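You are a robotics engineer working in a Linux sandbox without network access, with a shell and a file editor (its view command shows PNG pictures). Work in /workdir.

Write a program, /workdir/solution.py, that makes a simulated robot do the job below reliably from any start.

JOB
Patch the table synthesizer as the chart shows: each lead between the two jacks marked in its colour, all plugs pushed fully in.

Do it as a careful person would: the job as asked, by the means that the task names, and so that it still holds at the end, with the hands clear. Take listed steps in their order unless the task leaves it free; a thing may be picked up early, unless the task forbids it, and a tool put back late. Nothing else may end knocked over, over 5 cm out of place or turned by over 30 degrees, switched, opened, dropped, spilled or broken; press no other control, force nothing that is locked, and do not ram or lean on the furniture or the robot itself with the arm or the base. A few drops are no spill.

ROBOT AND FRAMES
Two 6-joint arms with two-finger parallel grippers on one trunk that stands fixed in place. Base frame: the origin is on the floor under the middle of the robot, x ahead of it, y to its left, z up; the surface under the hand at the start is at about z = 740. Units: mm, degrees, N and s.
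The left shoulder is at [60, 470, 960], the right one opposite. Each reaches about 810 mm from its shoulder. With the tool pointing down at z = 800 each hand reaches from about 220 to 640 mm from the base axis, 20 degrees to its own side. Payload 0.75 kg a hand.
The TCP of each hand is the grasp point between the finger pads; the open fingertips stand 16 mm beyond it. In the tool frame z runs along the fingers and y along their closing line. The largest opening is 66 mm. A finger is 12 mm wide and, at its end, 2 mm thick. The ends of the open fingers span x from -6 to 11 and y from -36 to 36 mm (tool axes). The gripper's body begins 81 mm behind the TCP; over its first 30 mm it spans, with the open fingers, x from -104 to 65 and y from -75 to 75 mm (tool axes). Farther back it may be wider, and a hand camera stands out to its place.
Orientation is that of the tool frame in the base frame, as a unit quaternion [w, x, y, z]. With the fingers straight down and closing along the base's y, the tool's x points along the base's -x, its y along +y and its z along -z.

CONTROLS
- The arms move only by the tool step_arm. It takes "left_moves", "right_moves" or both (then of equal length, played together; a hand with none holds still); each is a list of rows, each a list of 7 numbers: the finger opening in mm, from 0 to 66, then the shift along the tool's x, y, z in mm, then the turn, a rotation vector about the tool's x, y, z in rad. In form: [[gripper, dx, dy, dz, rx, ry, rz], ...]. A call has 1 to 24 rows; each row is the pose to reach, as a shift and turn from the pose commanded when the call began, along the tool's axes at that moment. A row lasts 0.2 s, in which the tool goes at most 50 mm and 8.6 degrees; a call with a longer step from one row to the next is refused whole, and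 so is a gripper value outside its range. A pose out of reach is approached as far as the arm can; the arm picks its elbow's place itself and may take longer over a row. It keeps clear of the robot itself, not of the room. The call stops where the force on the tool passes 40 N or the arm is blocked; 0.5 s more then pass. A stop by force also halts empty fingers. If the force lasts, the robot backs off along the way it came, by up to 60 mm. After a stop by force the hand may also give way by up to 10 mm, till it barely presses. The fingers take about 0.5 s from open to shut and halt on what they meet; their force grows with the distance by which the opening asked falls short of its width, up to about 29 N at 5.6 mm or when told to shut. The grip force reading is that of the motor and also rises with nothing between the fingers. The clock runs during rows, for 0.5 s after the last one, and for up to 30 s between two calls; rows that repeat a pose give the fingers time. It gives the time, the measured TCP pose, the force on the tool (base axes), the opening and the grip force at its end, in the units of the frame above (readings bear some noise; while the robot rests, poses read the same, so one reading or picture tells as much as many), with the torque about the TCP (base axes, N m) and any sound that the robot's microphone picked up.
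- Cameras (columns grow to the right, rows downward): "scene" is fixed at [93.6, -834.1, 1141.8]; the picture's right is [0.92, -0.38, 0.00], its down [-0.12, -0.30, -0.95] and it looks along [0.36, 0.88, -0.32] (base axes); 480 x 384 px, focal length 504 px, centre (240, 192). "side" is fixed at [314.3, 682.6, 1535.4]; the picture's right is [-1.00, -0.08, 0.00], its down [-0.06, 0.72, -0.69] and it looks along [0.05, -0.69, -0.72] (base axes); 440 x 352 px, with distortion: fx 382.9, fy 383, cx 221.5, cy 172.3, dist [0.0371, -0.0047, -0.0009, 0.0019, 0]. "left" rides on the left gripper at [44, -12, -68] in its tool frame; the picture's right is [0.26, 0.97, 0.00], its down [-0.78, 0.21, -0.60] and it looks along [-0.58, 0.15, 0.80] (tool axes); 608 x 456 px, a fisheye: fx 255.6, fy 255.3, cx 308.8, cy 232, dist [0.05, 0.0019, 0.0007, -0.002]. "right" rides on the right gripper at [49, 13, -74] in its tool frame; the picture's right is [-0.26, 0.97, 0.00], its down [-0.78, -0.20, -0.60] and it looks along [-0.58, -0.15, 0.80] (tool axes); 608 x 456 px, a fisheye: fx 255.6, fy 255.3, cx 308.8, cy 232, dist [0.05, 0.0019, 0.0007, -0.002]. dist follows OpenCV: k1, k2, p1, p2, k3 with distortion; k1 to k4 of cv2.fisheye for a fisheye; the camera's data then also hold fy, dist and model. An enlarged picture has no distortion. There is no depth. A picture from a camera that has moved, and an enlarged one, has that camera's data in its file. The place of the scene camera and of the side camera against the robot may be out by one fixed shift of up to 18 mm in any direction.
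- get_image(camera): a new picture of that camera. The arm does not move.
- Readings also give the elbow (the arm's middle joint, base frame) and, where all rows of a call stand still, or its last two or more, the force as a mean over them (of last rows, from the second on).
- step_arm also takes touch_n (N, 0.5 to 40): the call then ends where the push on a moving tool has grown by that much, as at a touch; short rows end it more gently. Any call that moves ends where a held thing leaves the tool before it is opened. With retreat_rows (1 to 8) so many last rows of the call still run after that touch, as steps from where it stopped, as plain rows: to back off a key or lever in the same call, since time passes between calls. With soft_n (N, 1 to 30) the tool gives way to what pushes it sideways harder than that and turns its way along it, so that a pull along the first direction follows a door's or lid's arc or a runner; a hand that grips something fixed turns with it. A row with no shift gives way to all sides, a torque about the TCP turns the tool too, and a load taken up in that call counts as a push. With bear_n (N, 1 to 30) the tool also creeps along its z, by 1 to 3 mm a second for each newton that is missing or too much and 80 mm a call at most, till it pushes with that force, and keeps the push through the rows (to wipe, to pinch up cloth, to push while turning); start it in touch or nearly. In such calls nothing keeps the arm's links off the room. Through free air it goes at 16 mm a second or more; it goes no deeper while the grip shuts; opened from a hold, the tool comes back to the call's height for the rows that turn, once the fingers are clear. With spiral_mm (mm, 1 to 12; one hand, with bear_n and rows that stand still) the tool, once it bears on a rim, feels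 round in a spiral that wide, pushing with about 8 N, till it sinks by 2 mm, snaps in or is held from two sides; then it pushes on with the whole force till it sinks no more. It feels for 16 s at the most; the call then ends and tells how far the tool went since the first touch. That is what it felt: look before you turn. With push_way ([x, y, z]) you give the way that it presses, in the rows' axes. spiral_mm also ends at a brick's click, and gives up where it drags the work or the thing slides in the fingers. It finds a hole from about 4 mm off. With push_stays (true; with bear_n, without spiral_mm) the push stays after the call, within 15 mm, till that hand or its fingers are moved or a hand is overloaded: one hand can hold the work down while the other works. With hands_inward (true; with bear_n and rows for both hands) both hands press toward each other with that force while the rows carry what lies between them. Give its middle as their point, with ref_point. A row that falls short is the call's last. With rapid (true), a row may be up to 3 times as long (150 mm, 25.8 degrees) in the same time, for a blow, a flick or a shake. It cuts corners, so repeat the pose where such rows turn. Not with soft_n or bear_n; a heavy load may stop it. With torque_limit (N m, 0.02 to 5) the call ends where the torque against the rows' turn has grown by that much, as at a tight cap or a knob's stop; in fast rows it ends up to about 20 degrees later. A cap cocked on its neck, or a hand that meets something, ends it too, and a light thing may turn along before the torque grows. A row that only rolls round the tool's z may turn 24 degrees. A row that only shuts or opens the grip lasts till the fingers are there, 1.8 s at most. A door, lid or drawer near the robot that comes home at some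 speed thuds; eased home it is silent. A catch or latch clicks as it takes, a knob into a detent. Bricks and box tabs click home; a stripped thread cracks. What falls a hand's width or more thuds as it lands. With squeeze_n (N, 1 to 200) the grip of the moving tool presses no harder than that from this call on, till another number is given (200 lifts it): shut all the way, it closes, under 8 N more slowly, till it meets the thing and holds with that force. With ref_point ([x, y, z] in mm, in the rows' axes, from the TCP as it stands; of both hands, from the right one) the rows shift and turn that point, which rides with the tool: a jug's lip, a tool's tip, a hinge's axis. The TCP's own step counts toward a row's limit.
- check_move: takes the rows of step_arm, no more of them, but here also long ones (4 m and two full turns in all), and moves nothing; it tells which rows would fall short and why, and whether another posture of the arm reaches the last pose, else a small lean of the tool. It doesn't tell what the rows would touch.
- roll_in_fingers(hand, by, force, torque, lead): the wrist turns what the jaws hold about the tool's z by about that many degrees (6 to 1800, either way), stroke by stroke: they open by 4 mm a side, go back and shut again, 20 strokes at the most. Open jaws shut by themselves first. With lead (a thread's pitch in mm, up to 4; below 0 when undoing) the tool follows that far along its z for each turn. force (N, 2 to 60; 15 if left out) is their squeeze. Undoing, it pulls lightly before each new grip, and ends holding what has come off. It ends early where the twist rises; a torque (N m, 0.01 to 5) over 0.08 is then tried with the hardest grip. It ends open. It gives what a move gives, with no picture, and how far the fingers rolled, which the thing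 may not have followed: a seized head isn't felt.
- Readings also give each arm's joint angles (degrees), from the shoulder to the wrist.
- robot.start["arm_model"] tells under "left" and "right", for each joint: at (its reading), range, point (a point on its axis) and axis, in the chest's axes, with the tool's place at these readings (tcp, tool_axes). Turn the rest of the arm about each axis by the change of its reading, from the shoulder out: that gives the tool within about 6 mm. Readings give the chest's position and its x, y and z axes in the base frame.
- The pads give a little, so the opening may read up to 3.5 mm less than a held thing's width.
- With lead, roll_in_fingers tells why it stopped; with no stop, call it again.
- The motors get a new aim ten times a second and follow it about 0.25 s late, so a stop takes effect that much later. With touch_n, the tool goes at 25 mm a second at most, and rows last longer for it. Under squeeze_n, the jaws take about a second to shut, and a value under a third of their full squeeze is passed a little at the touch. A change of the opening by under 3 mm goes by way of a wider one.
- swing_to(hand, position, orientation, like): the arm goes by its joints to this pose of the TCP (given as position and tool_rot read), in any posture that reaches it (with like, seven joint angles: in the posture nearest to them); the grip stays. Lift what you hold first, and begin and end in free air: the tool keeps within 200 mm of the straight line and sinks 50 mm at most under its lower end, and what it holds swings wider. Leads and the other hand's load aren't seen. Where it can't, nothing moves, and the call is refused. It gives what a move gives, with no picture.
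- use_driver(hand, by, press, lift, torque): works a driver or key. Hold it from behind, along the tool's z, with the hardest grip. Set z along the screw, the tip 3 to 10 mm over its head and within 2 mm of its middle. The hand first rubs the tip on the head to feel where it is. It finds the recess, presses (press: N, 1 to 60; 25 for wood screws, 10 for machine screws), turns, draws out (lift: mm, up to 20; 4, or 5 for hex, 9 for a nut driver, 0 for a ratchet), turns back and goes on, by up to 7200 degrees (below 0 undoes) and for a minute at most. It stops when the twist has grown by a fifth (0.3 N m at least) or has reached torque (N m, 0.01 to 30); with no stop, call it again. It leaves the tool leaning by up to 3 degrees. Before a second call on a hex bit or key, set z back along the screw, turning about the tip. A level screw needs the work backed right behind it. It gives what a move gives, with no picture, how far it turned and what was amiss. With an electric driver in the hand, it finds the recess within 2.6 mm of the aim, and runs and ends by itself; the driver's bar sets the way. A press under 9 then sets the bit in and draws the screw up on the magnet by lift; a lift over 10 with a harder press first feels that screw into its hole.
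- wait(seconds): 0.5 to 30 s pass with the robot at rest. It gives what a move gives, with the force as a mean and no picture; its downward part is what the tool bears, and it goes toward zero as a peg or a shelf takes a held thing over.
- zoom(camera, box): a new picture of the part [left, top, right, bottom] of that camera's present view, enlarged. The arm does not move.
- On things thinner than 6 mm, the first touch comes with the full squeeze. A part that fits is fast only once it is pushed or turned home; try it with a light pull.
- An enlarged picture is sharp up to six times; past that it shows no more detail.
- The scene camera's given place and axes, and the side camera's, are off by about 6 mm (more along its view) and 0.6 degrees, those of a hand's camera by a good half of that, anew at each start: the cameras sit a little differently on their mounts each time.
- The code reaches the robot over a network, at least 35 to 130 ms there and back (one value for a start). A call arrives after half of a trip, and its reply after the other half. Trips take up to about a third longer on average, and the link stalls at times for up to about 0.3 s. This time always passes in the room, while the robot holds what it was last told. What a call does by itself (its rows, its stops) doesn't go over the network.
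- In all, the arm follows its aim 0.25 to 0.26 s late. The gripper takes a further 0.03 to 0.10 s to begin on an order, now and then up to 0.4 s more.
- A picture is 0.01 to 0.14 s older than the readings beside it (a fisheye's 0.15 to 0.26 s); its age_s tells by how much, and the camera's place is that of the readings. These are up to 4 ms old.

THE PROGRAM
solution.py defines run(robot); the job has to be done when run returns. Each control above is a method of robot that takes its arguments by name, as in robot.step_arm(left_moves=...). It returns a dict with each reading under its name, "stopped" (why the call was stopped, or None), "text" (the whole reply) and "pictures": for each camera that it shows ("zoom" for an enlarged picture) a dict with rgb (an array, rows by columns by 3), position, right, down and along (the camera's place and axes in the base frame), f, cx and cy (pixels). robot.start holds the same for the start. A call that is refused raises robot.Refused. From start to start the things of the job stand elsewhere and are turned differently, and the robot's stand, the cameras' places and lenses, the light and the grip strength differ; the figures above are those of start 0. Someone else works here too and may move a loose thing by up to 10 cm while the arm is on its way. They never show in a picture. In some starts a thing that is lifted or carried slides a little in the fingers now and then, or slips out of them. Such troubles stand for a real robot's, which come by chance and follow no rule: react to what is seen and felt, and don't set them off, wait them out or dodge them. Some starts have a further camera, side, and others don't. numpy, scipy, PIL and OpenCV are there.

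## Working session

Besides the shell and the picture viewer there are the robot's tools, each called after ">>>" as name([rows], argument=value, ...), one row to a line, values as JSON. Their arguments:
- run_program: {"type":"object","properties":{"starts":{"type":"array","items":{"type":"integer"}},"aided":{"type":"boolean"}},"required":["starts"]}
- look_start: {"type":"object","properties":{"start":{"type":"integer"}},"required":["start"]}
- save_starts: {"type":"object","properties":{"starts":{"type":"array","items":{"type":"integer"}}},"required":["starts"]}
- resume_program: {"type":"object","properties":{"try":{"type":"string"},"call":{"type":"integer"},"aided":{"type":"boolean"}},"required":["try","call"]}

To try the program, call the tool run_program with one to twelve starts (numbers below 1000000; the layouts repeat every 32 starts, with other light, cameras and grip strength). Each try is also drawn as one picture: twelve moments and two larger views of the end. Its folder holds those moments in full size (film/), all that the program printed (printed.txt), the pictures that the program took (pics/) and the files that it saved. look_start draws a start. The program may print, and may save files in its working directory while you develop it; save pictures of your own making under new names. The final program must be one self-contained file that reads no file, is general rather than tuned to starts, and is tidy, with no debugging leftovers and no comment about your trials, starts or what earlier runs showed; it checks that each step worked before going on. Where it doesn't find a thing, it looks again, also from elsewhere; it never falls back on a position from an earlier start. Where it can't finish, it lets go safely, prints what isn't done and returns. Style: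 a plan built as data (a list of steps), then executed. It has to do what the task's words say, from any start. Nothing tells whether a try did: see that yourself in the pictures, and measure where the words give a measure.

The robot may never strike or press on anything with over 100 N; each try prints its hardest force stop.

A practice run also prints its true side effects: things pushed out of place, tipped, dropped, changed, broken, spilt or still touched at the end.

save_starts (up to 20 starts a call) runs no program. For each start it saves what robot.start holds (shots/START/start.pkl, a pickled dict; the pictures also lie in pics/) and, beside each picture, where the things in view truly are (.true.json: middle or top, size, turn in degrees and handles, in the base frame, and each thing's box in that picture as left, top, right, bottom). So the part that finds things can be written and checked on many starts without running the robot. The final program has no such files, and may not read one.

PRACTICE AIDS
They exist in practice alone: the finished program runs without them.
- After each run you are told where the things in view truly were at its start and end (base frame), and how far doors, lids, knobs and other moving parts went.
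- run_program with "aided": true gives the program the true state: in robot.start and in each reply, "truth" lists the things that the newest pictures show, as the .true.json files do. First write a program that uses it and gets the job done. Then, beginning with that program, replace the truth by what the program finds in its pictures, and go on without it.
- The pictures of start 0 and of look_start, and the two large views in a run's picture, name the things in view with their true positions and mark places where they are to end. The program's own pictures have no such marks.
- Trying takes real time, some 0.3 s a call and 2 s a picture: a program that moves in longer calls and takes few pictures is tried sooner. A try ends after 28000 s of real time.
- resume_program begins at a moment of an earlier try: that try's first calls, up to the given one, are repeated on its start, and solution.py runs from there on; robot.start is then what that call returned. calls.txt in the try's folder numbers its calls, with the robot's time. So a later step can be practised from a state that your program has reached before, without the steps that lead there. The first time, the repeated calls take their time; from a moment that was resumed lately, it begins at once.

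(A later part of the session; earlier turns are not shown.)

```bash
cd /workdir; ls runs | tail -15; wc -l src/*.py; cat src/00_head.py; cat src/70_job.py
```

```text
034_start401
034_start404
035_start347
036_start417
036_start419
036_start420
036_start423
036_start424
036_start428
036_start430
036_start431
036_start432
036_start434
036_start435
036_start437
   11 src/00_head.py
  152 src/10_geometry.py
   15 src/12_search.py
   47 src/15_outline.py
  133 src/20_panel.py
   38 src/25_gripper.py
  236 src/30_plug.py
   53 src/32_held.py
   65 src/35_chart.py
   78 src/40_arm.py
  196 src/50_hand.py
  152 src/60_bench.py
  581 src/70_job.py
   35 src/80_run.py
 1792 total
import contextlib
import copy
import itertools

import cv2
import numpy as np
from scipy.optimize import linear_sum_assignment
from scipy.spatial.transform import Rotation

cv2.setNumThreads(1)

# ---------------------------------------------------------------- the job

# Looks over the table: the x and y looked at, facing, lean and distance; y and facing count toward the hand's side.
LOOKS = [(50, 275, 90, 0, 230), (20, 195, -90, 20, 230), (-85, 90, 0, 20, 230), (50, 70, 0, 12, 270),
         (-100, 200, -40, 5, 230), (170, 170, -30, 10, 280), (50, 420, 90, 0, 260)]
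OVERVIEWS = [(-10, 20, -10, 20, 290), (-30, 120, -10, 10, 320), (30, -60, -20, 30, 320), (-90, 0, 0, 5, 300)]
POSTURES = [(-80, 30, 0, 20, 210), (0, 60, -60, 5, 200), (-10, 30, -25, 42, 150), (0, 70, 40, 15, 190)]
INSPECTIONS = [(0, 70, 0, 20, 330), (0, 70, -20, 50, 330), (0, 70, -50, 25, 300), (0, 70, 30, 25, 300)]
PLAY = 1.6  # how far short of home a plug that is home may seem to stand
SHIFTS = (0.5, 1.5, 5, 15, 50)  # how far the synthesizer may have been pushed, the likeliest first
# Tries at seating a plug: the ways in which to sweep the jack first, in case a lead was trapped, and the pushes (down, aside).
STRAIGHT, ROCKING = [(10, 0), (16, 0)], [(10, 0), (15, 3), (15, -3), (21, 0)]
SEATINGS = [([], STRAIGHT), ([135], STRAIGHT), ([-135], ROCKING), ([-45], STRAIGHT), ([45], ROCKING)]


class Job:
    def __init__(self, robot):
        self.calibration, self.bench = Calibration(), Bench()
        self.calibration.state[:3] = 450, 0, 740 - TABLE
        self.hands = [Hand(robot, name, self.calibration) for name in ("left", "right")]
        self.active, self.parked = self.hands[0], set()
        self.patches = {}  # colour: its two jacks
        self.whereabouts = {}  # colour: about where a loose plug is to be expected
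        self.sureness = {}  # colour: how much that spot looked like a plug
        self.crossings = set()
        self.misses = []  # where the hands have lately reached for a plug in vain

    # ------------------------------------------------------------ getting about

    def travel(self, hand, *goals, height=OVERHEAD, **options):
        """Goes up to this height, across, and down through the goals."""
        near = norm((hand.pose.p - goals[0].p)[:2]) < 40 and abs(hand.angles_for(goals[0])[5] - hand.angles[5]) < 1.5
        hand.reach(*([] if near else [raised(hand.pose, height), raised(goals[0], height)]), *goals, rest=1, **options)

    def park(self, hand):
        if hand not in self.parked:
            aside = Pose(tool_axes(10 * hand.side), [340, 450 * hand.side, 990])
            self.travel(hand, Calibration.panel(self.calibration.state).inverse() @ aside)
            self.parked.add(hand)

    def use(self, hand):
        """Makes room for this hand."""
        self.park(self.other(hand))
        self.parked.discard(hand)
        self.active = hand

    def other(self, hand):
        return self.hands[hand is self.hands[0]]

    def look(self, hand, x, y, facing, lean, distance, z=0, **options):
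        """A picture of a place; y and the facing count toward the hand's own side."""
        eye = hand.mount.p + distance * unit([-0.13, 0, 1])
        pose = self.bench.roughly(hand, (x, y * hand.side, z), facing * hand.side, lean, eye)
        if pose is not None:
            self.use(hand)
            self.travel(hand, pose, **options)
        return hand.picture()

    # ------------------------------------------------------------ finding things

    def take_bearings(self, hand, view, shifts=SHIFTS[:2]):
        return hand.take_bearings(view, np.delete(JACKS, list(self.bench.seated), 0), shifts)

    def find_panel(self, hand, **options):
        """Looks for the jacks wherever they may have got to and, if too few of them show, near where they were."""
        for shifts in (SHIFTS, SHIFTS[:3]):
            for look in OVERVIEWS:
                if self.take_bearings(hand, self.look(hand, *look, **options), shifts):
                    return
        raise Setback("the synthesizer's jacks are not to be seen")

    def calibrate(self, hand):
        """Measures the arm's errors against the panel, and the camera's place against the fingertips."""
        self.find_panel(hand, opening=50)
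        sightings = [hand.sight_fingertips() for look in POSTURES if self.take_bearings(hand, self.look(hand, *look, height=0))]
        clarity, grip = max(sightings, key=lambda sighting: sighting[0], default=(0, None))
        if len(sightings) < 3 or clarity < 0.35:
            raise Setback(f"the {hand.name} hand could not be measured against the panel")
        hand.learn_mount(grip)

    def survey(self, hand):
        """Notes which leads lie on this hand's side, and which lie on top of others."""
        self.look(hand, 50, 320, 90, 0, 330, TABLE, opening=66, height=0)
        for x in (-45, 145):
            view = hand.picture(np.array([x, 300 * hand.side, TABLE]), 230)
            fields = colour_fields(view, hand.hidden(view), darkness=0.7)
            self.crossings |= crossings(fields)
            for colour, field in fields.items():
                for score, spot, _ in spot_plugs(view, field, self.plausible(view, colour)):
                    score *= np.clip(extent_at(view, field, spot) / 80, 0.4, 1)  # a plug has a lead on it
                    if score > self.sureness.get(colour, 0):
                        self.sureness[colour], self.whereabouts[colour] = score, spot

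    def read_chart(self):
        readings = []
        for hand in (self.active, self.other(self.active)):
            for aside, distance in ((0, 430), (20, 390), (-70, 480)):
                x, y, z = self.bench.chart.p
                self.look(hand, x, y * hand.side + aside, -10, 60, distance, z + 10, opening=66)
                view = hand.picture(self.bench.chart.p, np.array([300, 200]))
                chart = locate_chart(view, self.bench.chart)
                if chart is not None:
                    self.bench.chart = chart
                    readings.append(ink_misfits(view, chart, hand.hidden(view)))
                    self.patches = patches_from(np.ma.masked_invalid(readings).mean(0).filled(1))
                if self.patches:
                    return
        raise Setback("the chart could not be read")

    def plausible(self, view, colour):
        """A test of whether a loose plug could lie at a spot, with nothing like it on the line of sight."""
        seated = [JACKS[jack] + z * UP for jack, other in self.bench.seated.items() if alike(colour, other) for z in (7, 20)]
        others = np.array([*seated, *(KNOBS + 7 * UP if colour == "black" else []), *self.bench.chart(CHART_MARKS)])
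        return lambda spot: (-230 < spot[0] < 320 and abs(spot[1]) < 520
                             and norm(np.cross(others - spot, unit(spot - view.pose.p))).min() > 8)

    def close_up(self, hand, spot, colour):
        """The plugs of this colour in an enlarged picture of a spot, the picture and its field. Notes their neighbours too."""
        distance = norm(spot - hand.pose(hand.mount.p))
        view = hand.picture(spot, int(np.clip(80 * hand.lens.focal[0] / distance, 70, 200)))
        fields = colour_fields(view, hand.hidden(view))
        self.bench.loose = {name: find_plugs(view, fields[name], self.plausible(view, name), name == "black") for name in fields}
        return self.bench.loose[colour], view, fields[colour]

    def plugs_in_view(self, hand, view, colour, expected):
        """The loose plugs of this colour that a picture shows, each checked in an enlarged one."""
        views, checked, clear = [view], [], 0
        if np.mean(view.rgb.min(2) > 245) > 0.05:  # an enlarged picture is less overexposed
            views.append(hand.picture(expected, 230))
        spots = [find for each in views for find in
                 spot_plugs(each, colour_fields(each, hand.hidden(each), [colour])[colour], self.plausible(each, colour))]
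        for _, spot, _ in sorted(spots, key=lambda find: norm((find[1] - expected)[:2]) / 600 - find[0])[:2 + 2 * len(views)]:
            if clear < len(self.open_jacks(colour)) and all(norm(np.cross(spot - other, unit(spot - view.pose.p))) > 15
                                                            for other in checked):
                plugs = [plug for plug in self.close_up(hand, spot, colour)[0] if plug.support > SURE]
                checked += [spot, *(plug.middle for plug in plugs)]
                clear += sum(plug.support > 0.7 for plug in plugs)
                yield from plugs

    def search(self, colour):
        """A hand and a loose plug of this colour that it can take; None if no look shows one."""
        def distance(point, hand, look):
            return norm(point[:2] * [1, hand.side] - look[:2])

        expected, anchor, options = self.whereabouts.get(colour, np.zeros(3)), self.anchor(colour), []
        looks = [pair for pair in itertools.product(self.hands, LOOKS) if anchor is None or distance(JACKS[anchor], *pair) < 260]
        for count, (hand, look) in enumerate(sorted(looks, key=lambda pair: distance(expected, *pair))):
            view, middle = self.look(hand, *look, opening=66), np.array([look[0], look[1] * hand.side, 0])
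            if look[1] < FLANK:
                self.take_bearings(hand, view)
            for plug in self.plugs_in_view(hand, view, colour, np.clip(expected, middle - 90, middle + 90)):
                misses = sum(norm(plug.middle - spot) < 15 for spot in self.misses)
                for taker in self.hands:
                    cost = self.bench.grasp(taker, plug)[0] + 11 * misses ** 2
                    if anchor is None or cost < 45:
                        cost += 150 * (1 - plug.support) ** 2 + 10 * (self.jack_for(taker, colour) is None) + (taker is not hand)
                        options.append((cost, (taker, plug)))
            if cheapest(options)[0] < 22 + 7 * count:
                break
        return cheapest(options)[1]

    def open_jacks(self, colour):
        return [jack for jack in self.patches[colour] if jack not in self.bench.seated]

    def anchor(self, colour):
        """The jack that holds this lead's other plug, if any."""
        return next((jack for jack in self.patches.get(colour, ()) if jack in self.bench.seated), None)

    def effort(self, hand, jack, held=None):
        """The cost of seating a plug in this jack, with some reach to spare."""
        slant = min(slant_of(held), SLANT) if held else SLANT
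        return self.bench.facing(hand, held_at(slant - 2), jack)[0]

    def jack_for(self, hand, colour, held=None):
        """The open jack of this colour that suits the hand best; None if the other hand had better do it."""
        jacks = self.open_jacks(colour)
        rival = min(self.effort(self.other(hand), jack) for jack in jacks)
        if len(jacks) == 2:
            jacks = [jack for jack in jacks if FLANK - JACKS[jack, 1] * hand.side < SPAN or rival > 25]
        options = [(self.effort(hand, jack, held), jack) for jack in jacks]
        return cheapest((cost - JACKS[jack] @ [0.13, 0.1 * hand.side, 0], jack) for cost, jack in options if cost < rival + 25)[1]

    def landing(self, hand, colour, jack):
        """A free place beside the synthesizer for the second plug of a lead whose first goes into this jack."""
        others = [spot for other, spot in self.whereabouts.items() if other != colour and self.open_jacks(other)]
        places = [np.array([x, (FLANK + 60) * hand.side, TABLE]) for x in range(10, 81, 10)]
        return min(places, key=lambda place: abs(place[0] - JACKS[jack, 0]) / 3
                   + sum(max(75 - norm(place - spot), 0) for spot in others))

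    # ------------------------------------------------------------ handling plugs

    def sight(self, hand, plug, colour):
        """The plug as a new, enlarged picture shows it; None if it is not there."""
        found, view, field = self.close_up(hand, plug.middle, colour)
        seen = cheapest((norm(near.middle - plug.middle) - 40 * near.support, near) for near in found)[1]
        if colour == "black":
            return plug_by_edges(view, np.maximum(field, dark_and_grey(view)), plug, seen or plug)
        return seen if seen and seen.support > 0.6 else plug_by_edges(view, field, plug, seen or plug)

    def approach(self, hand, plug, colour):
        """Brings the open fingers just short of the plug. Gives the pose that grips it and the plug as seen from there."""
        self.use(hand)
        for count in range(5):
            pose = self.bench.grasp(hand, plug)[1]
            if pose is None:
                break
            standoff = pose.shifted(-32 * pose.R[:, 2])
            if norm(standoff.p - hand.pose.p) < 12 and np.abs(hand.angles_for(standoff) - hand.angles).max() < 0.4:
                return pose, plug
            self.travel(hand, standoff.shifted(25 * UP), standoff, opening=32)
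            before = plug
            plug = self.sight(hand, plug, colour) or next(self.plugs_in_view(hand, hand.picture(), colour, plug.middle), None)
            if plug is None:
                raise Setback("the plug is not where it was seen")
            if count and norm(plug.middle - before.middle) < 3 and angle_between(plug.axis, before.axis) < 8:
                return pose.shifted(plug.middle - before.middle), plug
        raise Setback("the plug is out of reach")

    def straddle(self, hand, pose):
        """Brings the open fingers round a plug. Where they fall short it urges them on, but does not leave them pressing."""
        hand.reach(pose, pace=8, push=0 * UP)
        pose = pose.shifted(min(hand.pose(GRIP)[2] - pose(GRIP)[2], 0) * UP)
        if norm(hand.pose(GRIP) - pose(GRIP)) > 1.8:
            hand.move(pose, pace=8, push=np.clip(pose(GRIP) - hand.pose(GRIP), -2, [2, 2, -1]))
        if hand.force[2] > 10:
            hand.move(hand.pose, push=-2 * UP)

    def pick(self, hand, plug, colour):
        """Grips the plug and lifts it. Gives how it lies in the fingers."""
        pose, plug = self.approach(hand, plug, colour)
        hand.reach(pose.shifted(-18 * pose.R[:, 2]), opening=AJAR, pace=12)
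        self.straddle(hand, pose)
        for _ in range(2 if plug.axis[2] < -0.3 else 0):  # a plug on its tip slides when the hand meets its lead
            now = self.sight(hand, plug, colour) or plug
            ray = now.middle - hand.pose(hand.mount.p)
            slide = now.middle - plug.middle - ray * (now.middle - plug.middle)[2] / ray[2]
< truncated lines 279-332 >
...       """Takes the held plug to this pose. It keeps the anchor ahead of the fingers, lest the lead wind round them."""
        goals = [raised(pose, CARRYING), pose]
        if anchor is not None:
            start, end = (np.array([hand.pose(GRIP), pose(GRIP)]) - JACKS[anchor]) * [1, 1, 0]
            gate = goals[0].shifted(50 * np.cross(UP, pose.R[:, 1]) - end)
            if (start @ pose.R[:, 1]) * (end @ pose.R[:, 1]) < 0 and np.isfinite(hand.strain(gate)):
                goals.insert(0, gate)
        self.travel(hand, *goals, height=CARRYING, pace=32)
        self.check_grip(hand)
        self.check_bearings(hand, pose)

    def hang_out(self, hand, place):
        """Lifts the lead by the held plug till it hangs free, takes it round the synthesizer and lowers it at this place."""
        here, corner = hand.pose(GRIP)[:2], LANES * [1, hand.side]
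        beside = [point[1] * hand.side > FLANK and point[0] > FRONT for point in (here, place)]
        start, end = (np.where([aside, not aside], point, corner) for aside, point in zip(beside, (here, place)))
        way = [(here, CARRYING), (start, CARRYING + 30), (start, HANGING), *[(corner, HANGING)] * int(beside[0] != beside[1]),
               (end, HANGING), (place, HANGING - 90), (place, CARRYING + 10)]
        for point, height in way:
            pose = self.bench.roughly(hand, (*point, height), -20 * hand.side, SLANT)
            if pose is not None:
                hand.reach(pose, pace=16)

    def turn_plug(self, hand, anchor):
        """Loosens the grip and wipes the plug's tail over the synthesizer's edge, so that its pin swings down."""
        ledge = self.bench.ledge(hand, anchor)
        if ledge is None:
            raise Setback("the synthesizer's edge is out of reach")
        edge, facing = ledge

        def at(x, z):
            return placed(tool_axes(facing, 20), edge + x * heading(facing) + z * UP)

        self.carry(hand, at(-13, 100))
        hand.reach(at(-13, 35), pace=32)
        hand.move(at(-12, 12), squeeze_n=4, rest=1)
        hand.move(at(-11, -3), at(-9, -12), at(-7, -21), at(-4.5, -22), pace=6, push=0 * UP)
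        hand.move(at(-16, -20), squeeze_n=200, pace=6)
        hand.move(at(-20, 50))

    def make_ready(self, hand, held, anchor):
        """Turns the held plug till it points the way to go in. Gives how it then lies in the fingers."""
        for _ in range(2):
            if slant_of(held) > SLANTS[1]:
                self.turn_plug(hand, anchor)
                held = self.held_plug(hand, held_at(SLANT))
        self.check_slant(held)
        return held

    def check_slant(self, held):
        if not SLANTS[0] - 5 < slant_of(held) < SLANTS[1] + 6:
            raise Setback("the plug lies askew in the fingers")

    def check_bearings(self, hand, pose):
        """Makes sure that the hand is at this pose, even if the synthesizer has been moved."""
        if not self.take_bearings(hand, hand.picture()):
            self.find_panel(hand)
            self.travel(hand, pose)

    def held_plug(self, hand, expected):
        """How the plug lies in the fingers. Where the picture is unclear, what was expected counts for more."""
        self.check_grip(hand)
        view = hand.picture(hand.pose(HINGE), 170)
        held = find_held_plug(view, hand.mount, expected, 10)
        if held.support < 0.5:
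            same, turned = find_held_plug(view, hand.mount, expected, 2), find_held_plug(view, hand.mount, held_at(70), 25)
            held = cheapest([(-held.support, held), (-same.support - 0.04, same), (0.08 - turned.support, turned)])[1]
        if held.support < 0.3:
            raise Setback("no plug shows between the fingers")
        return held

    def ease_in(self, hand, held, facing, mouth):
        """Sets the pin on a jack's mouth and presses lightly. Tells whether it sank in."""
        hand.move(upright(held, facing, mouth + 3 * UP), pace=3)
        tip, force, drag = np.zeros(3), 2, 0
        while force < 8 and drag < 9:
            push = np.r_[-np.clip(1.5 * tip[:2], -2.5, 2.5), -force - drag]
            hand.move(upright(held, facing, mouth + (min(tip[2], 0) - 1) * UP), pace=3, push=push)
            tip = hand.pose(held.at(PIN)) - mouth
            if tip[2] < -2.5:
                return True
            if tip[2] > 0.8:  # a lead bears the hand up
                drag += 1.5
            else:
                force *= 1.37
        return False

    def sweep(self, hand, held, facing, jack, way):
        """Draws the pin over the panel past this jack, to push off a lead that may lie across it."""
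        def at(along, height):
            return upright(held, facing, JACKS[jack] + along * heading(way) + 4.5 * heading(way + 90) + height * UP)

        hand.reach(at(-14, 32), at(-14, 5), pace=12)
        hand.move(at(-14, 0), at(20, 0), pace=4, push=-1.5 * UP)
        hand.move(at(20, 32), pace=12)

    def enter(self, hand, held, jack, anchor, sweeps=()):
        """Brings the pin into this jack. Gives the pose of the hand in which the plug would be home."""
        facing = self.bench.facing(hand, held, jack, anchor)[1]
        if facing is None:
            raise Setback("the jack is out of reach")
        before = upright(held, facing, JACKS[jack] - 18 * heading(facing) + 32 * UP)
        self.carry(hand, before, anchor)
        for way in sweeps:
            self.sweep(hand, held, facing, jack, way)
        for offset in [0, 0] + [heading(angle) for angle in (0, 120, 240)]:
            hand.reach(before, upright(held, facing, JACKS[jack] + 8 * UP), pace=15, rest=1)
            self.take_bearings(hand, hand.picture())
            held = self.held_plug(hand, held)
            self.check_slant(held)
            if self.ease_in(hand, held, facing, JACKS[jack] + offset):
                return upright(held, facing, JACKS[jack] + offset + (BODY - PIN) * UP)
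            hand.move(hand.pose.shifted(15 * UP), pace=15, push=0 * UP)
            self.calibration.allow_shift(0.7)
        raise Setback("the pin would not enter its jack")

    def press(self, hand, home, pushes):
        """Pushes the held plug toward home. Gives how far short of it the hand stays."""
        for force, wiggle in pushes:
            hand.move(home, pace=3, push=np.array([wiggle, -wiggle * hand.side, -force]))
        return max(hand.pose(GRIP)[2] - home(GRIP)[2], 0)

    def seat(self, hand, held, jack, colour):
        """Pushes the held plug into this jack till it has snapped home, if need be with a new grip, and lets go."""
        for sweeps, pushes in SEATINGS:
            hand.heard.discard("snap")
            home = self.enter(hand, held, jack, self.anchor(colour), sweeps)
            proud = self.press(hand, home, pushes)
            grounded = hand.pose(GRIP)[2] < 9.7  # the fingertips may have met the panel first
            if proud < 7 and (grounded or "snap" not in hand.heard):
                held = held_at(slant_of(held))
                home = placed(home.R, seated_in(jack).middle, held.middle)
                self.release(hand, 2)
                hand.move(home.shifted((proud + 1) * UP), pace=3)
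                self.grip(hand)
                self.press(hand, home, pushes)
            if "snap" in hand.heard:
                self.bench.seated[jack] = colour
                self.let_go(hand, 4)
                return
            self.draw_up(hand)
            hand.move(raised(hand.pose, CARRYING), pace=25)
            held = self.held_plug(hand, held)
        raise Setback("the plug would not snap home")

    def release(self, hand, force):
        """Eases the hand's push down to this force and opens it. Gives the height at which it opened."""
        hand.move(hand.pose, push=-force * UP)
        height = hand.pose(GRIP)[2]
        hand.move(opening=AJAR)
        return height

    def let_go(self, hand, force=0):
        height = self.release(hand, force)
        back = hand.pose.shifted(-90 * hand.pose.R[:, 2])
        hand.move(back, back.shifted(30 * UP), pace=25)
        return height

    def lay_down(self, hand, colour, facing=0):
        """Lays the held plug on the table near the synthesizer."""
        pose = self.bench.resting_place(hand, self.anchor(colour), facing)
        if pose is None or not hand.creep(at_height(hand.pose, CARRYING), at_height(pose, CARRYING), pose):
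            hand.creep(at_height(hand.pose, LOW))
        if colour is not None:
            self.whereabouts[colour] = hand.pose(GRIP)
        self.let_go(hand)

    def hand_over(self, hand, held, colour):
        """Stands the plug loosely in a free jack, from which the other hand takes it."""
        taker, anchor = self.other(hand), self.anchor(colour)
        near = JACKS[self.open_jacks(colour)].mean(0) if anchor is not None else [FRONT, 60 * hand.side, 0]
        leads = [ends for other, ends in self.patches.items() if not self.open_jacks(other)]
        jack = cheapest((self.effort(hand, jack, held) + self.effort(taker, jack) + norm(JACKS[jack] - near) / 30
                         + 30 * sum(hindrance(ends, jack) for ends in leads), jack)
                        for jack in range(len(JACKS)) if jack not in self.bench.seated)[1]
        if jack is None:
            raise Setback("no free jack is within reach of both hands")
        if anchor is None:
            self.hang_out(hand, np.array([FRONT - 30, JACKS[jack, 1] + 100 * hand.side]))
        home = self.enter(hand, held, jack, anchor)
        for force in (1, 4, 7):
            hand.move(home.shifted(3.5 * UP), pace=3, push=-force * UP)
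            if hand.pose(GRIP)[2] - home(GRIP)[2] < 7:
                break
        proud = self.let_go(hand, 1.5) - home(GRIP)[2]
        self.whereabouts[colour] = JACKS[jack]
        return taker, self.pull_out(taker, jack, np.clip(proud, 0, 9))

    def hand_for(self, jack):
        return min(self.hands, key=lambda hand: self.effort(hand, jack) - hand.side * JACKS[jack, 1] / 5)

    def take(self, colour):
        """Takes a loose plug of this lead or, failing that, its seated one. Gives the hand and how the plug lies in it."""
        anchor, found = self.anchor(colour), self.search(colour)
        if found is None and anchor is None:
            raise Setback("no loose plug was found within reach")
        if found is None:
            hand = self.hand_for(anchor)
            return hand, self.pull_out(hand, anchor)
        hand, plug = found
        self.whereabouts[colour] = plug.middle
        self.misses.append(plug.middle)
        held = self.pick(hand, plug, colour)
        self.misses.clear()
        if slant_of(held) < 0:
            self.lay_down(hand, colour, -90 * hand.side)
            raise Setback("the plug first had to be laid within easier reach")
        if slant_of(held) <= SLANTS[1]:
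            held = self.held_plug(hand, held)
        return hand, self.make_ready(hand, held, anchor)

    def plug_in(self, colour):
        """Seats a plug of this lead."""
        hand, held = self.take(colour)
        if self.jack_for(hand, colour, held) is None:
            hand, held = self.hand_over(hand, held, colour)
        jack = self.jack_for(hand, colour, held)
        if jack is None:
            raise Setback("the jack is out of reach")
        if self.anchor(colour) is None:
            self.whereabouts[colour] = self.landing(hand, colour, jack)
            self.hang_out(hand, self.whereabouts[colour][:2] - [ARCH, 0])
            held = self.make_ready(hand, self.held_plug(hand, held), None)
        self.seat(hand, held, jack, colour)

    # ------------------------------------------------------------ the steps of the plan

    def patch(self, colour):
        """Seats both plugs of this lead."""
        for _ in range(3):
            if self.open_jacks(colour):
                self.plug_in(colour)
            if any("pop" in hand.heard for hand in self.hands):
                self.inspect()
        if self.open_jacks(colour):
            raise Setback("one end is still loose")

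    def heights_of_plugs(self, hand, jacks):
        """How far short of home the plugs in these jacks stand; infinite for those that are gone."""
        steps, fits = np.arange(-1.5, 12, 0.25), []
        for look in INSPECTIONS:
            if self.take_bearings(hand, self.look(hand, *look, opening=66)):
                view = hand.picture(np.array([0, look[1] * hand.side, BODY]), 200)
                self.take_bearings(hand, view)
                fields = colour_fields(view, hand.hidden(view))
                fits.append([standing_in(view, fields[self.bench.seated[jack]], jack, steps) for jack in jacks])
                fit = np.linalg.norm(np.maximum(fits, 0), axis=0) - 0.01 * np.abs(steps)
                heights = np.where(fit.max(1) > 0.23, steps[fit.argmax(1)], np.inf)
                if len(fits) > 1 and heights.max() < PLAY and fit.max(1).min() > 0.3:
                    break
        if not fits:
            self.find_panel(hand)
            raise Setback("the plugs could not be inspected")
        return heights

    def inspect(self):
        """Strikes off the plugs that have come out, and seats anew those that stand proud."""
        heights = {}
        for hand in (self.active, self.other(self.active)):
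            hand.heard.clear()
            jacks = [jack for jack in self.bench.seated if JACKS[jack, 1] * hand.side > 0]
            if jacks:
                heights.update(zip(jacks, self.heights_of_plugs(hand, jacks)))
        for jack, height in heights.items():
            if height > PLAY:
                colour, hand = self.bench.seated.pop(jack), self.hand_for(jack)
                self.whereabouts[colour] = JACKS[jack]
                if np.isfinite(height):
                    self.seat(hand, self.pull_out(hand, jack, height), jack, colour)

    def recover(self, colour):
        """Frees the working hand: lays down a plug that it holds and turns out of any lead that holds it."""
        hand = self.active
        with contextlib.suppress(Setback):
            self.check_grip(hand)
            self.draw_up(hand)
            self.lay_down(hand, colour)
        if hand.opening == 0:
            self.let_go(hand)
        clear = self.bench.roughly(hand, raised(hand.pose, OVERHEAD)(GRIP), -(15 + self.bench.veer) * hand.side, 10)
        if clear is not None:
            hand.move(raised(hand.pose, CARRYING))
            hand.move(clear)

    def order(self):
        """The colours: leads that lie on top before those below, and far jacks before the leads in front of them."""
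        harm = {(first, then): 9 * ((first, then) in self.crossings)
                + sum(hindrance(self.patches[first], jack) for jack in self.patches[then])
                for first, then in itertools.permutations(self.patches, 2)}
        return min(itertools.permutations(self.patches), key=lambda order: sum(map(harm.get, itertools.combinations(order, 2))))
```

```bash
cd /workdir; cat src/80_run.py; cat src/50_hand.py; cat src/40_arm.py
```

```text
# ---------------------------------------------------------------- the plan

VEERS = (0, 0, 45, -45, 0, 25)  # one for each try at a step
ROUNDS = 3
TIME_LIMIT = 3600  # seconds after which no further try begins


def execute(robot, job, plan):
    """Carries out the steps, each a function and its arguments. Tells whether all of them worked."""
    worked = []
    for step, *arguments in plan:
        for job.bench.veer in VEERS:
            if job.active.reply["clock"] > TIME_LIMIT and step != job.park:
                return False
            try:
                worked.append(step(*arguments))
                break
            except (Setback, robot.Refused) as setback:
                print(step.__name__, *arguments, "-", setback)
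                with contextlib.suppress(robot.Refused):
                    job.recover(arguments[0] if step == job.patch else None)
    return len(worked) == len(plan)


def run(robot):
    job = Job(robot)
    preparation = [(step, hand) for hand in job.hands for step in (job.calibrate, job.survey)] + [(job.read_chart,)]
    if execute(robot, job, preparation):
        patching = [(job.patch, colour) for colour in job.order()] + [(job.inspect,)]
        for _ in range(ROUNDS):
            if any(job.open_jacks(colour) for colour in COLOURS):
                execute(robot, job, patching)
    execute(robot, job, [(job.park, hand) for hand in job.hands])
    undone = [colour for colour in COLOURS if not job.patches or job.open_jacks(colour)]
    print("Not patched: " + ", ".join(undone) if undone else "All leads are patched.")
def tool_axes(facing, lean=0.0, sway=0.0):
    """Fingers down and the camera looking toward `facing`; a lean points the fingers that way too."""
    axes = about_z(np.radians(facing)) @ turn([np.radians(sway), 0, 0]) @ about_y(-np.radians(lean))
    return axes * [-1, 1, -1]


def placed(axes, point, on_tool=GRIP):
    """The tool's pose that brings a point of the tool to a point of the room."""
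    return Pose(axes, point - axes @ on_tool)


def at_height(pose, height):
    return pose.shifted(UP * (height - pose(GRIP)[2]))


def raised(pose, height):
    return at_height(pose, max(height, pose(GRIP)[2]))


class Setback(Exception):
    """A step did not work out."""


class Hand:
    """One arm with its gripper and camera. Poses are true ones, in the panel's frame."""

    def __init__(self, robot, name, calibration):
        self.robot, self.name, self.calibration = robot, name, calibration
        self.side = 1 if name == "left" else -1
        first = 4 if name == "left" else 16
        self.offsets, self.mount_error = slice(first, first + 6), slice(first + 6, first + 12)
        self.linkage = Linkage(robot.start["arm_model"][name], robot.start["chest position"])
        self.note(robot.start)
        self.aim, self.opening, self.heard = self.reading, 66.0, set()
        self.lens = View(robot.start["pictures"][name])
        self.told_mount = self.reading.inverse() @ self.lens.told

    def __str__(self):
        return self.name

    def note(self, reply):
        self.reply = reply
        axes = Rotation.from_quat(np.roll(reply[self.name + "_tool_rot"], -1)).as_matrix()
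        self.reading = Pose(axes, reply[self.name + "_position"])
        self.angles = self.linkage.joints(self.reading)
        self.gap, self.force = reply[self.name + "_finger_gap"], reply[self.name + "_wrist_force"]

    def holds_plug(self):
        return self.opening == 0 and 9 < self.gap < 12.8

    def tool_at(self, angles, state):
        return Calibration.panel(state).inverse() @ self.linkage.tool(angles + state[self.offsets])

    def mount_at(self, state):
        return self.told_mount.nudged(state[self.mount_error])

    @property
    def pose(self):
        return self.tool_at(self.angles, self.calibration.state)

    @property
    def mount(self):
        return self.mount_at(self.calibration.state)

    def angles_for(self, pose):
        state = self.calibration.state
        return self.linkage.joints(Calibration.panel(state) @ pose) - state[self.offsets]

    def strain(self, pose):
        """A cost for the arm's posture at this pose; infinite where it is out of reach."""
        q = self.angles_for(pose)
        low, high = self.linkage.limits.T
        ease = np.degrees(min(3 * min(*(q - low), *(high - q)) - 0.1, q[2] - 0.42, q[4] - 0.25, 1.6 - abs(q[3])))
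        return max(12 - ease, 0) ** 2 / 25 if ease > 0 else np.inf

    def way_through(self, goals, pace):
        """Joint angles along straight lines through the goals, one set for each row."""
        way, here = [], self.angles
        for goal in goals:
            there = self.angles_for(goal)
            start, end = self.linkage.tool(here).p, self.linkage.tool(there).p
            turns = [self.linkage.tool(q).R for q in np.linspace(here, there, 5)]
            swing = sum(norm(turn_vector(a.T @ b)) for a, b in zip(turns, turns[1:]))
            count = int(max(norm(end - start) / pace, swing / 0.135)) + 1
            for part in np.arange(1, count) / count:
                axes = self.linkage.tool(here + (there - here) * part).R
                angles = self.linkage.joints(Pose(axes, start + (end - start) * part))
                way.append(np.clip(angles, *(self.linkage.limits + [0.02, -0.02]).T))
            way.append(there)
            here = there
        return way

    def move(self, *goals, opening=None, pace=42, rest=0, push=None, **options):
        """Goes through the goals, aiming each joint ahead by its lag. Tells whether it got there unhindered.

        Moves that may end in touch with something give the force with which to push on it.
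        """
        self.opening = self.opening if opening is None else opening
        force = Calibration.panel(self.calibration.state).R @ (np.zeros(3) if push is None else push)
        aims, last, trend = [self.aim], self.angles, np.full(6, 0.5)
        for angles in self.way_through(goals, pace):
            trend, last = np.clip(trend + (angles - last) / 0.003, 0, 1), angles
            backward, forward = self.linkage.lags(angles)
            aim = self.linkage.tool(angles + backward + trend * (forward - backward) + self.linkage.give(angles, force))
            previous, twist = aims[-1], aims[-1].twist_to(aim)
            count = int(max(norm(twist[:3]) / 49, norm(twist[3:]) / 0.148)) + 1
            aims += [previous.nudged(twist * (i + 1) / count) for i in range(count)]
        unhindered = self.play(aims[1:] + aims[-1:] * rest or aims, options)
        trusted = [1, trend[1] > 0.9, 1, 1, 1, 1]
        miss = self.linkage.tool(last).twist_to(self.linkage.tool(last + (self.angles - last) * trusted))
        if unhindered and goals and push is None and norm(miss[:3]) < 15:
            self.aim = self.aim.nudged(0.4 * miss)
        held_back = norm(self.linkage.tool(last).p - self.reading.p) > 20 and norm(self.force) > 12
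        return unhindered and not held_back

    def reach(self, *goals, **options):
        """A move without which the step cannot go on."""
        if not self.move(*goals, **options):
            raise Setback(f"the {self.name} hand was stopped on its way")

    def creep(self, *goals):
        """Goes through the goals in short moves, so that it soon notices if it is held back."""
        return all(self.move(self.tool_at(angles, self.calibration.state)) for angles in self.way_through(goals, 25))

    def play(self, aims, options):
        while aims:
            steps = [self.aim.inverse() @ aim for aim in aims[:20]]
            rows = [[float(v) for v in (self.opening, *step.p, *turn_vector(step.R))] for step in steps]
            self.note(self.robot.step_arm(**{self.name + "_moves": rows}, **options))
            self.aim, aims = aims[len(rows) - 1], aims[len(rows):]
            self.heard |= {sound for sound in ("snap", "pop") if sound in self.reply["text"]}
            if self.reply["stopped"] or "out of reach" in self.reply["text"]:
                self.aim = self.reading
                return False
        return True

    def picture(self, around=None, size=180):
        """A picture from the hand's camera, enlarged round a point if one is given."""
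        self.lens.pose = self.pose @ self.mount
        if around is None:
            return View(self.robot.get_image(camera=self.name)["pictures"][self.name], self.lens.pose)
        limit = np.array(self.lens.rgb.shape[1::-1]) - size
        corner = np.clip(self.lens.project(around) - np.divide(size, 2), 0, limit)
        box = [int(v) for v in (*corner, *(corner + size))]
        return View(self.robot.zoom(camera=self.name, box=box)["pictures"]["zoom"], self.lens.pose)

    def hidden(self, view):
        """The pixels of a picture just taken that show the fingers or the lens's rim."""
        mask = finger_mask(view, view.pose @ self.mount.inverse(), self.gap)
        return mask | ~view.shows(np.stack(np.indices(mask.shape)[::-1], -1))

    def take_bearings(self, view, jacks, shifts):
        """Corrects the view's pose and the calibration by these jacks. Tells whether it could.

        Of the distances by which the synthesizer may have shifted, it takes the least that suits the picture.
        """
        def expectation(shift):
            self.calibration.covariance = known
            self.calibration.allow_shift(shift)
            return self.calibration.expect(lambda state: guess.twist_to(self.tool_at(self.angles, state) @ self.mount_at(state)),
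                                           [0.7, 0.7, 1.2, 0.003, 0.003, 0.003])

        guess, known = view.pose, self.calibration.covariance
        seen = identify_jacks(view, expectation(max(shifts))[1], jacks)
        for shift in shifts if seen else ():
            (rough, points, bearings), (slopes, before) = seen, expectation(shift)
            pose, after, _ = fit_camera(rough, guess, np.linalg.inv(before), points, bearings, 0.001, 8)
            change, misfits = guess.twist_to(pose), norm(bearings - bearing_model(pose, points)[0])
            if np.quantile(misfits, 0.3, method="lower") < 0.003 and change @ np.linalg.solve(before, change) < 14 + shift:
                self.calibration.learn(slopes, before, change, after)
                view.pose = pose
                return True
        self.calibration.covariance = known
        return False

    def sight_fingertips(self):
        """How clearly the fingertips' outline shows, and where the point between them lies in the camera's axes."""
        view, mount = self.picture(self.pose(GRIP), 220), self.mount
        view.pose = mount
        grey = cv2.GaussianBlur(cv2.cvtColor(view.rgb, cv2.COLOR_RGB2GRAY).astype(np.float32), (0, 0), 1)
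        field = -np.minimum(grey / (0.7 * np.percentile(grey, 90)), 1)
        points = np.concatenate([np.linspace(*edge, 14)[1:-1] for edge in FINGER_EDGES]) + [0, self.gap / 2, 0]
        runs = np.repeat(FINGER_EDGES[:, 1] - FINGER_EDGES[:, 0], 12, 0)
        points, runs = np.r_[points, points * [1, -1, 1]], np.r_[runs, runs * [-1, 1, -1]]
        pairs = np.stack([points, points + unit(np.cross(points - mount.p, runs))], 1)
        shifts = np.mgrid[-8:9:1.3, -8:9:1.3, -21:22:3].reshape(3, -1).T @ mount.R.T
        best = shifts[np.argmax(contrast(field, view.project(pairs[::2] + shifts[:, None, None]), 1.2))]
        shift = fit_outline(lambda by: view.project(pairs + by), field, best, [3, 3, 3], (2, 1, 1, 0.5))
        return contrast(field, view.project(pairs + shift), 0.4), mount.inverse()(GRIP + shift)

    def learn_mount(self, grip):
        """Takes in where the camera sees the point between the fingertips."""
        slopes, before = self.calibration.expect(lambda state: self.mount_at(state).inverse()(GRIP), np.full(3, 0.25))
        self.calibration.learn(slopes, before, grip - self.mount.inverse()(GRIP), np.zeros((3, 3)))


# ---------------------------------------------------------------- the arms

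JOINTS = [0, 1, 3, 4, 5, 6]
SOFTNESS = np.radians([0.22, 0.22, 0.25, 0.4, 0.4, 0.4]) / 1000  # per N mm


class Linkage:
    """One arm's kinematics in the base frame."""

    def __init__(self, model, chest):
        points = np.array(model["point"])
        upper = points[3] - points[1]
        self.shoulder = np.round(chest) + points[1]
        self.lengths = norm(np.array([upper, points[5] - points[3], model["tcp"] - points[5]]))
        ahead = np.cross(model["axis"][1], UP)
        self.crook = np.arctan2(upper @ ahead, upper[2]) - np.radians(model["at"][1])
        self.limits = np.radians(model["range"])[JOINTS]

    def tool(self, q):
        waist = about_z(-q[0])
        forearm = waist @ about_y(q[1] + q[2])
        axes = forearm @ about_z(-q[3]) @ about_y(q[4]) @ about_z(-q[5])
        links = [waist @ about_y(q[1] + self.crook)[:, 2], forearm[:, 2], axes[:, 2]]
        return Pose(axes, self.shoulder + self.lengths @ links)

    def joints(self, tool):
        upper, fore, hand = self.lengths
        wrist = tool.p - hand * tool.R[:, 2] - self.shoulder
        bend = np.arccos(np.clip((wrist @ wrist - upper ** 2 - fore ** 2) / (2 * upper * fore), -1, 0.985))
        lean = np.arctan2(np.hypot(*wrist[:2]), wrist[2]) - np.arctan2(fore * np.sin(bend), upper + fore * np.cos(bend))
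        waist = np.arctan2(wrist[1], wrist[0])
        m = (about_z(waist) @ about_y(lean + bend)).T @ tool.R
        return np.array([-waist, lean - self.crook, bend + self.crook, -np.arctan2(m[1, 2], m[0, 2]),
                         np.arccos(np.clip(m[2, 2], -1, 1)), -np.arctan2(m[2, 1], -m[2, 0])])

    def lags(self, q):
        """The angles by which the joints rest behind their aims after turning backward, and forward."""
        tool = self.tool(q)
        outreach = norm((tool([0, 0, -0.6 * self.lengths[2]]) - self.shoulder)[:2]) - 330
        return np.radians([[-0.14, -0.93 - 0.0047 * outreach, -0.38, -0.13, -0.2, -0.1],
                           [0.14, 0.81 - 0.0013 * outreach, 0.38, 0.13, 0.2, 0.1]])

    def give(self, q, force):
        """The angles by which the joints give when the fingers push with this force."""
        return SOFTNESS * (force @ slopes_of(lambda angles: self.tool(angles)(HINGE), q, np.full(6, 1e-4)))


class Calibration:
    """A Kalman filter over the panel's pose and each arm's joint offsets and camera mount."""

    ARM_SPREAD = np.repeat([0.04, 6, 0.008], [6, 3, 3])

    def __init__(self):
        self.state = np.zeros(28)
        self.spread = np.r_[60, 60, 2, 0.2, self.ARM_SPREAD, self.ARM_SPREAD]
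        self.covariance = np.diag(self.spread ** 2)

    @staticmethod
    def panel(state):
        return Pose(about_z(state[3]), state[:3])

    def allow_shift(self, distance):
        """Allows for the synthesizer having been pushed about this far."""
        self.covariance = self.covariance + np.diag(np.r_[distance, distance, 0, distance / 300, np.zeros(24)] ** 2)

    def expect(self, measure, noise):
        """The slopes and the covariance of something that depends on the state."""
        slopes = slopes_of(measure, self.state, self.spread * 1e-3)
        covariance = slopes @ self.covariance @ slopes.T
        return slopes, covariance + np.diag(np.square(noise) + 0.005 * np.diag(covariance))

    def learn(self, slopes, before, change, after):
        """Takes in that the thing expected turned out changed by so much, with this covariance."""
        gain = self.covariance @ slopes.T @ np.linalg.inv(before)
        self.state = self.state + gain @ change
        self.covariance = self.covariance - gain @ (before - after) @ gain.T
```

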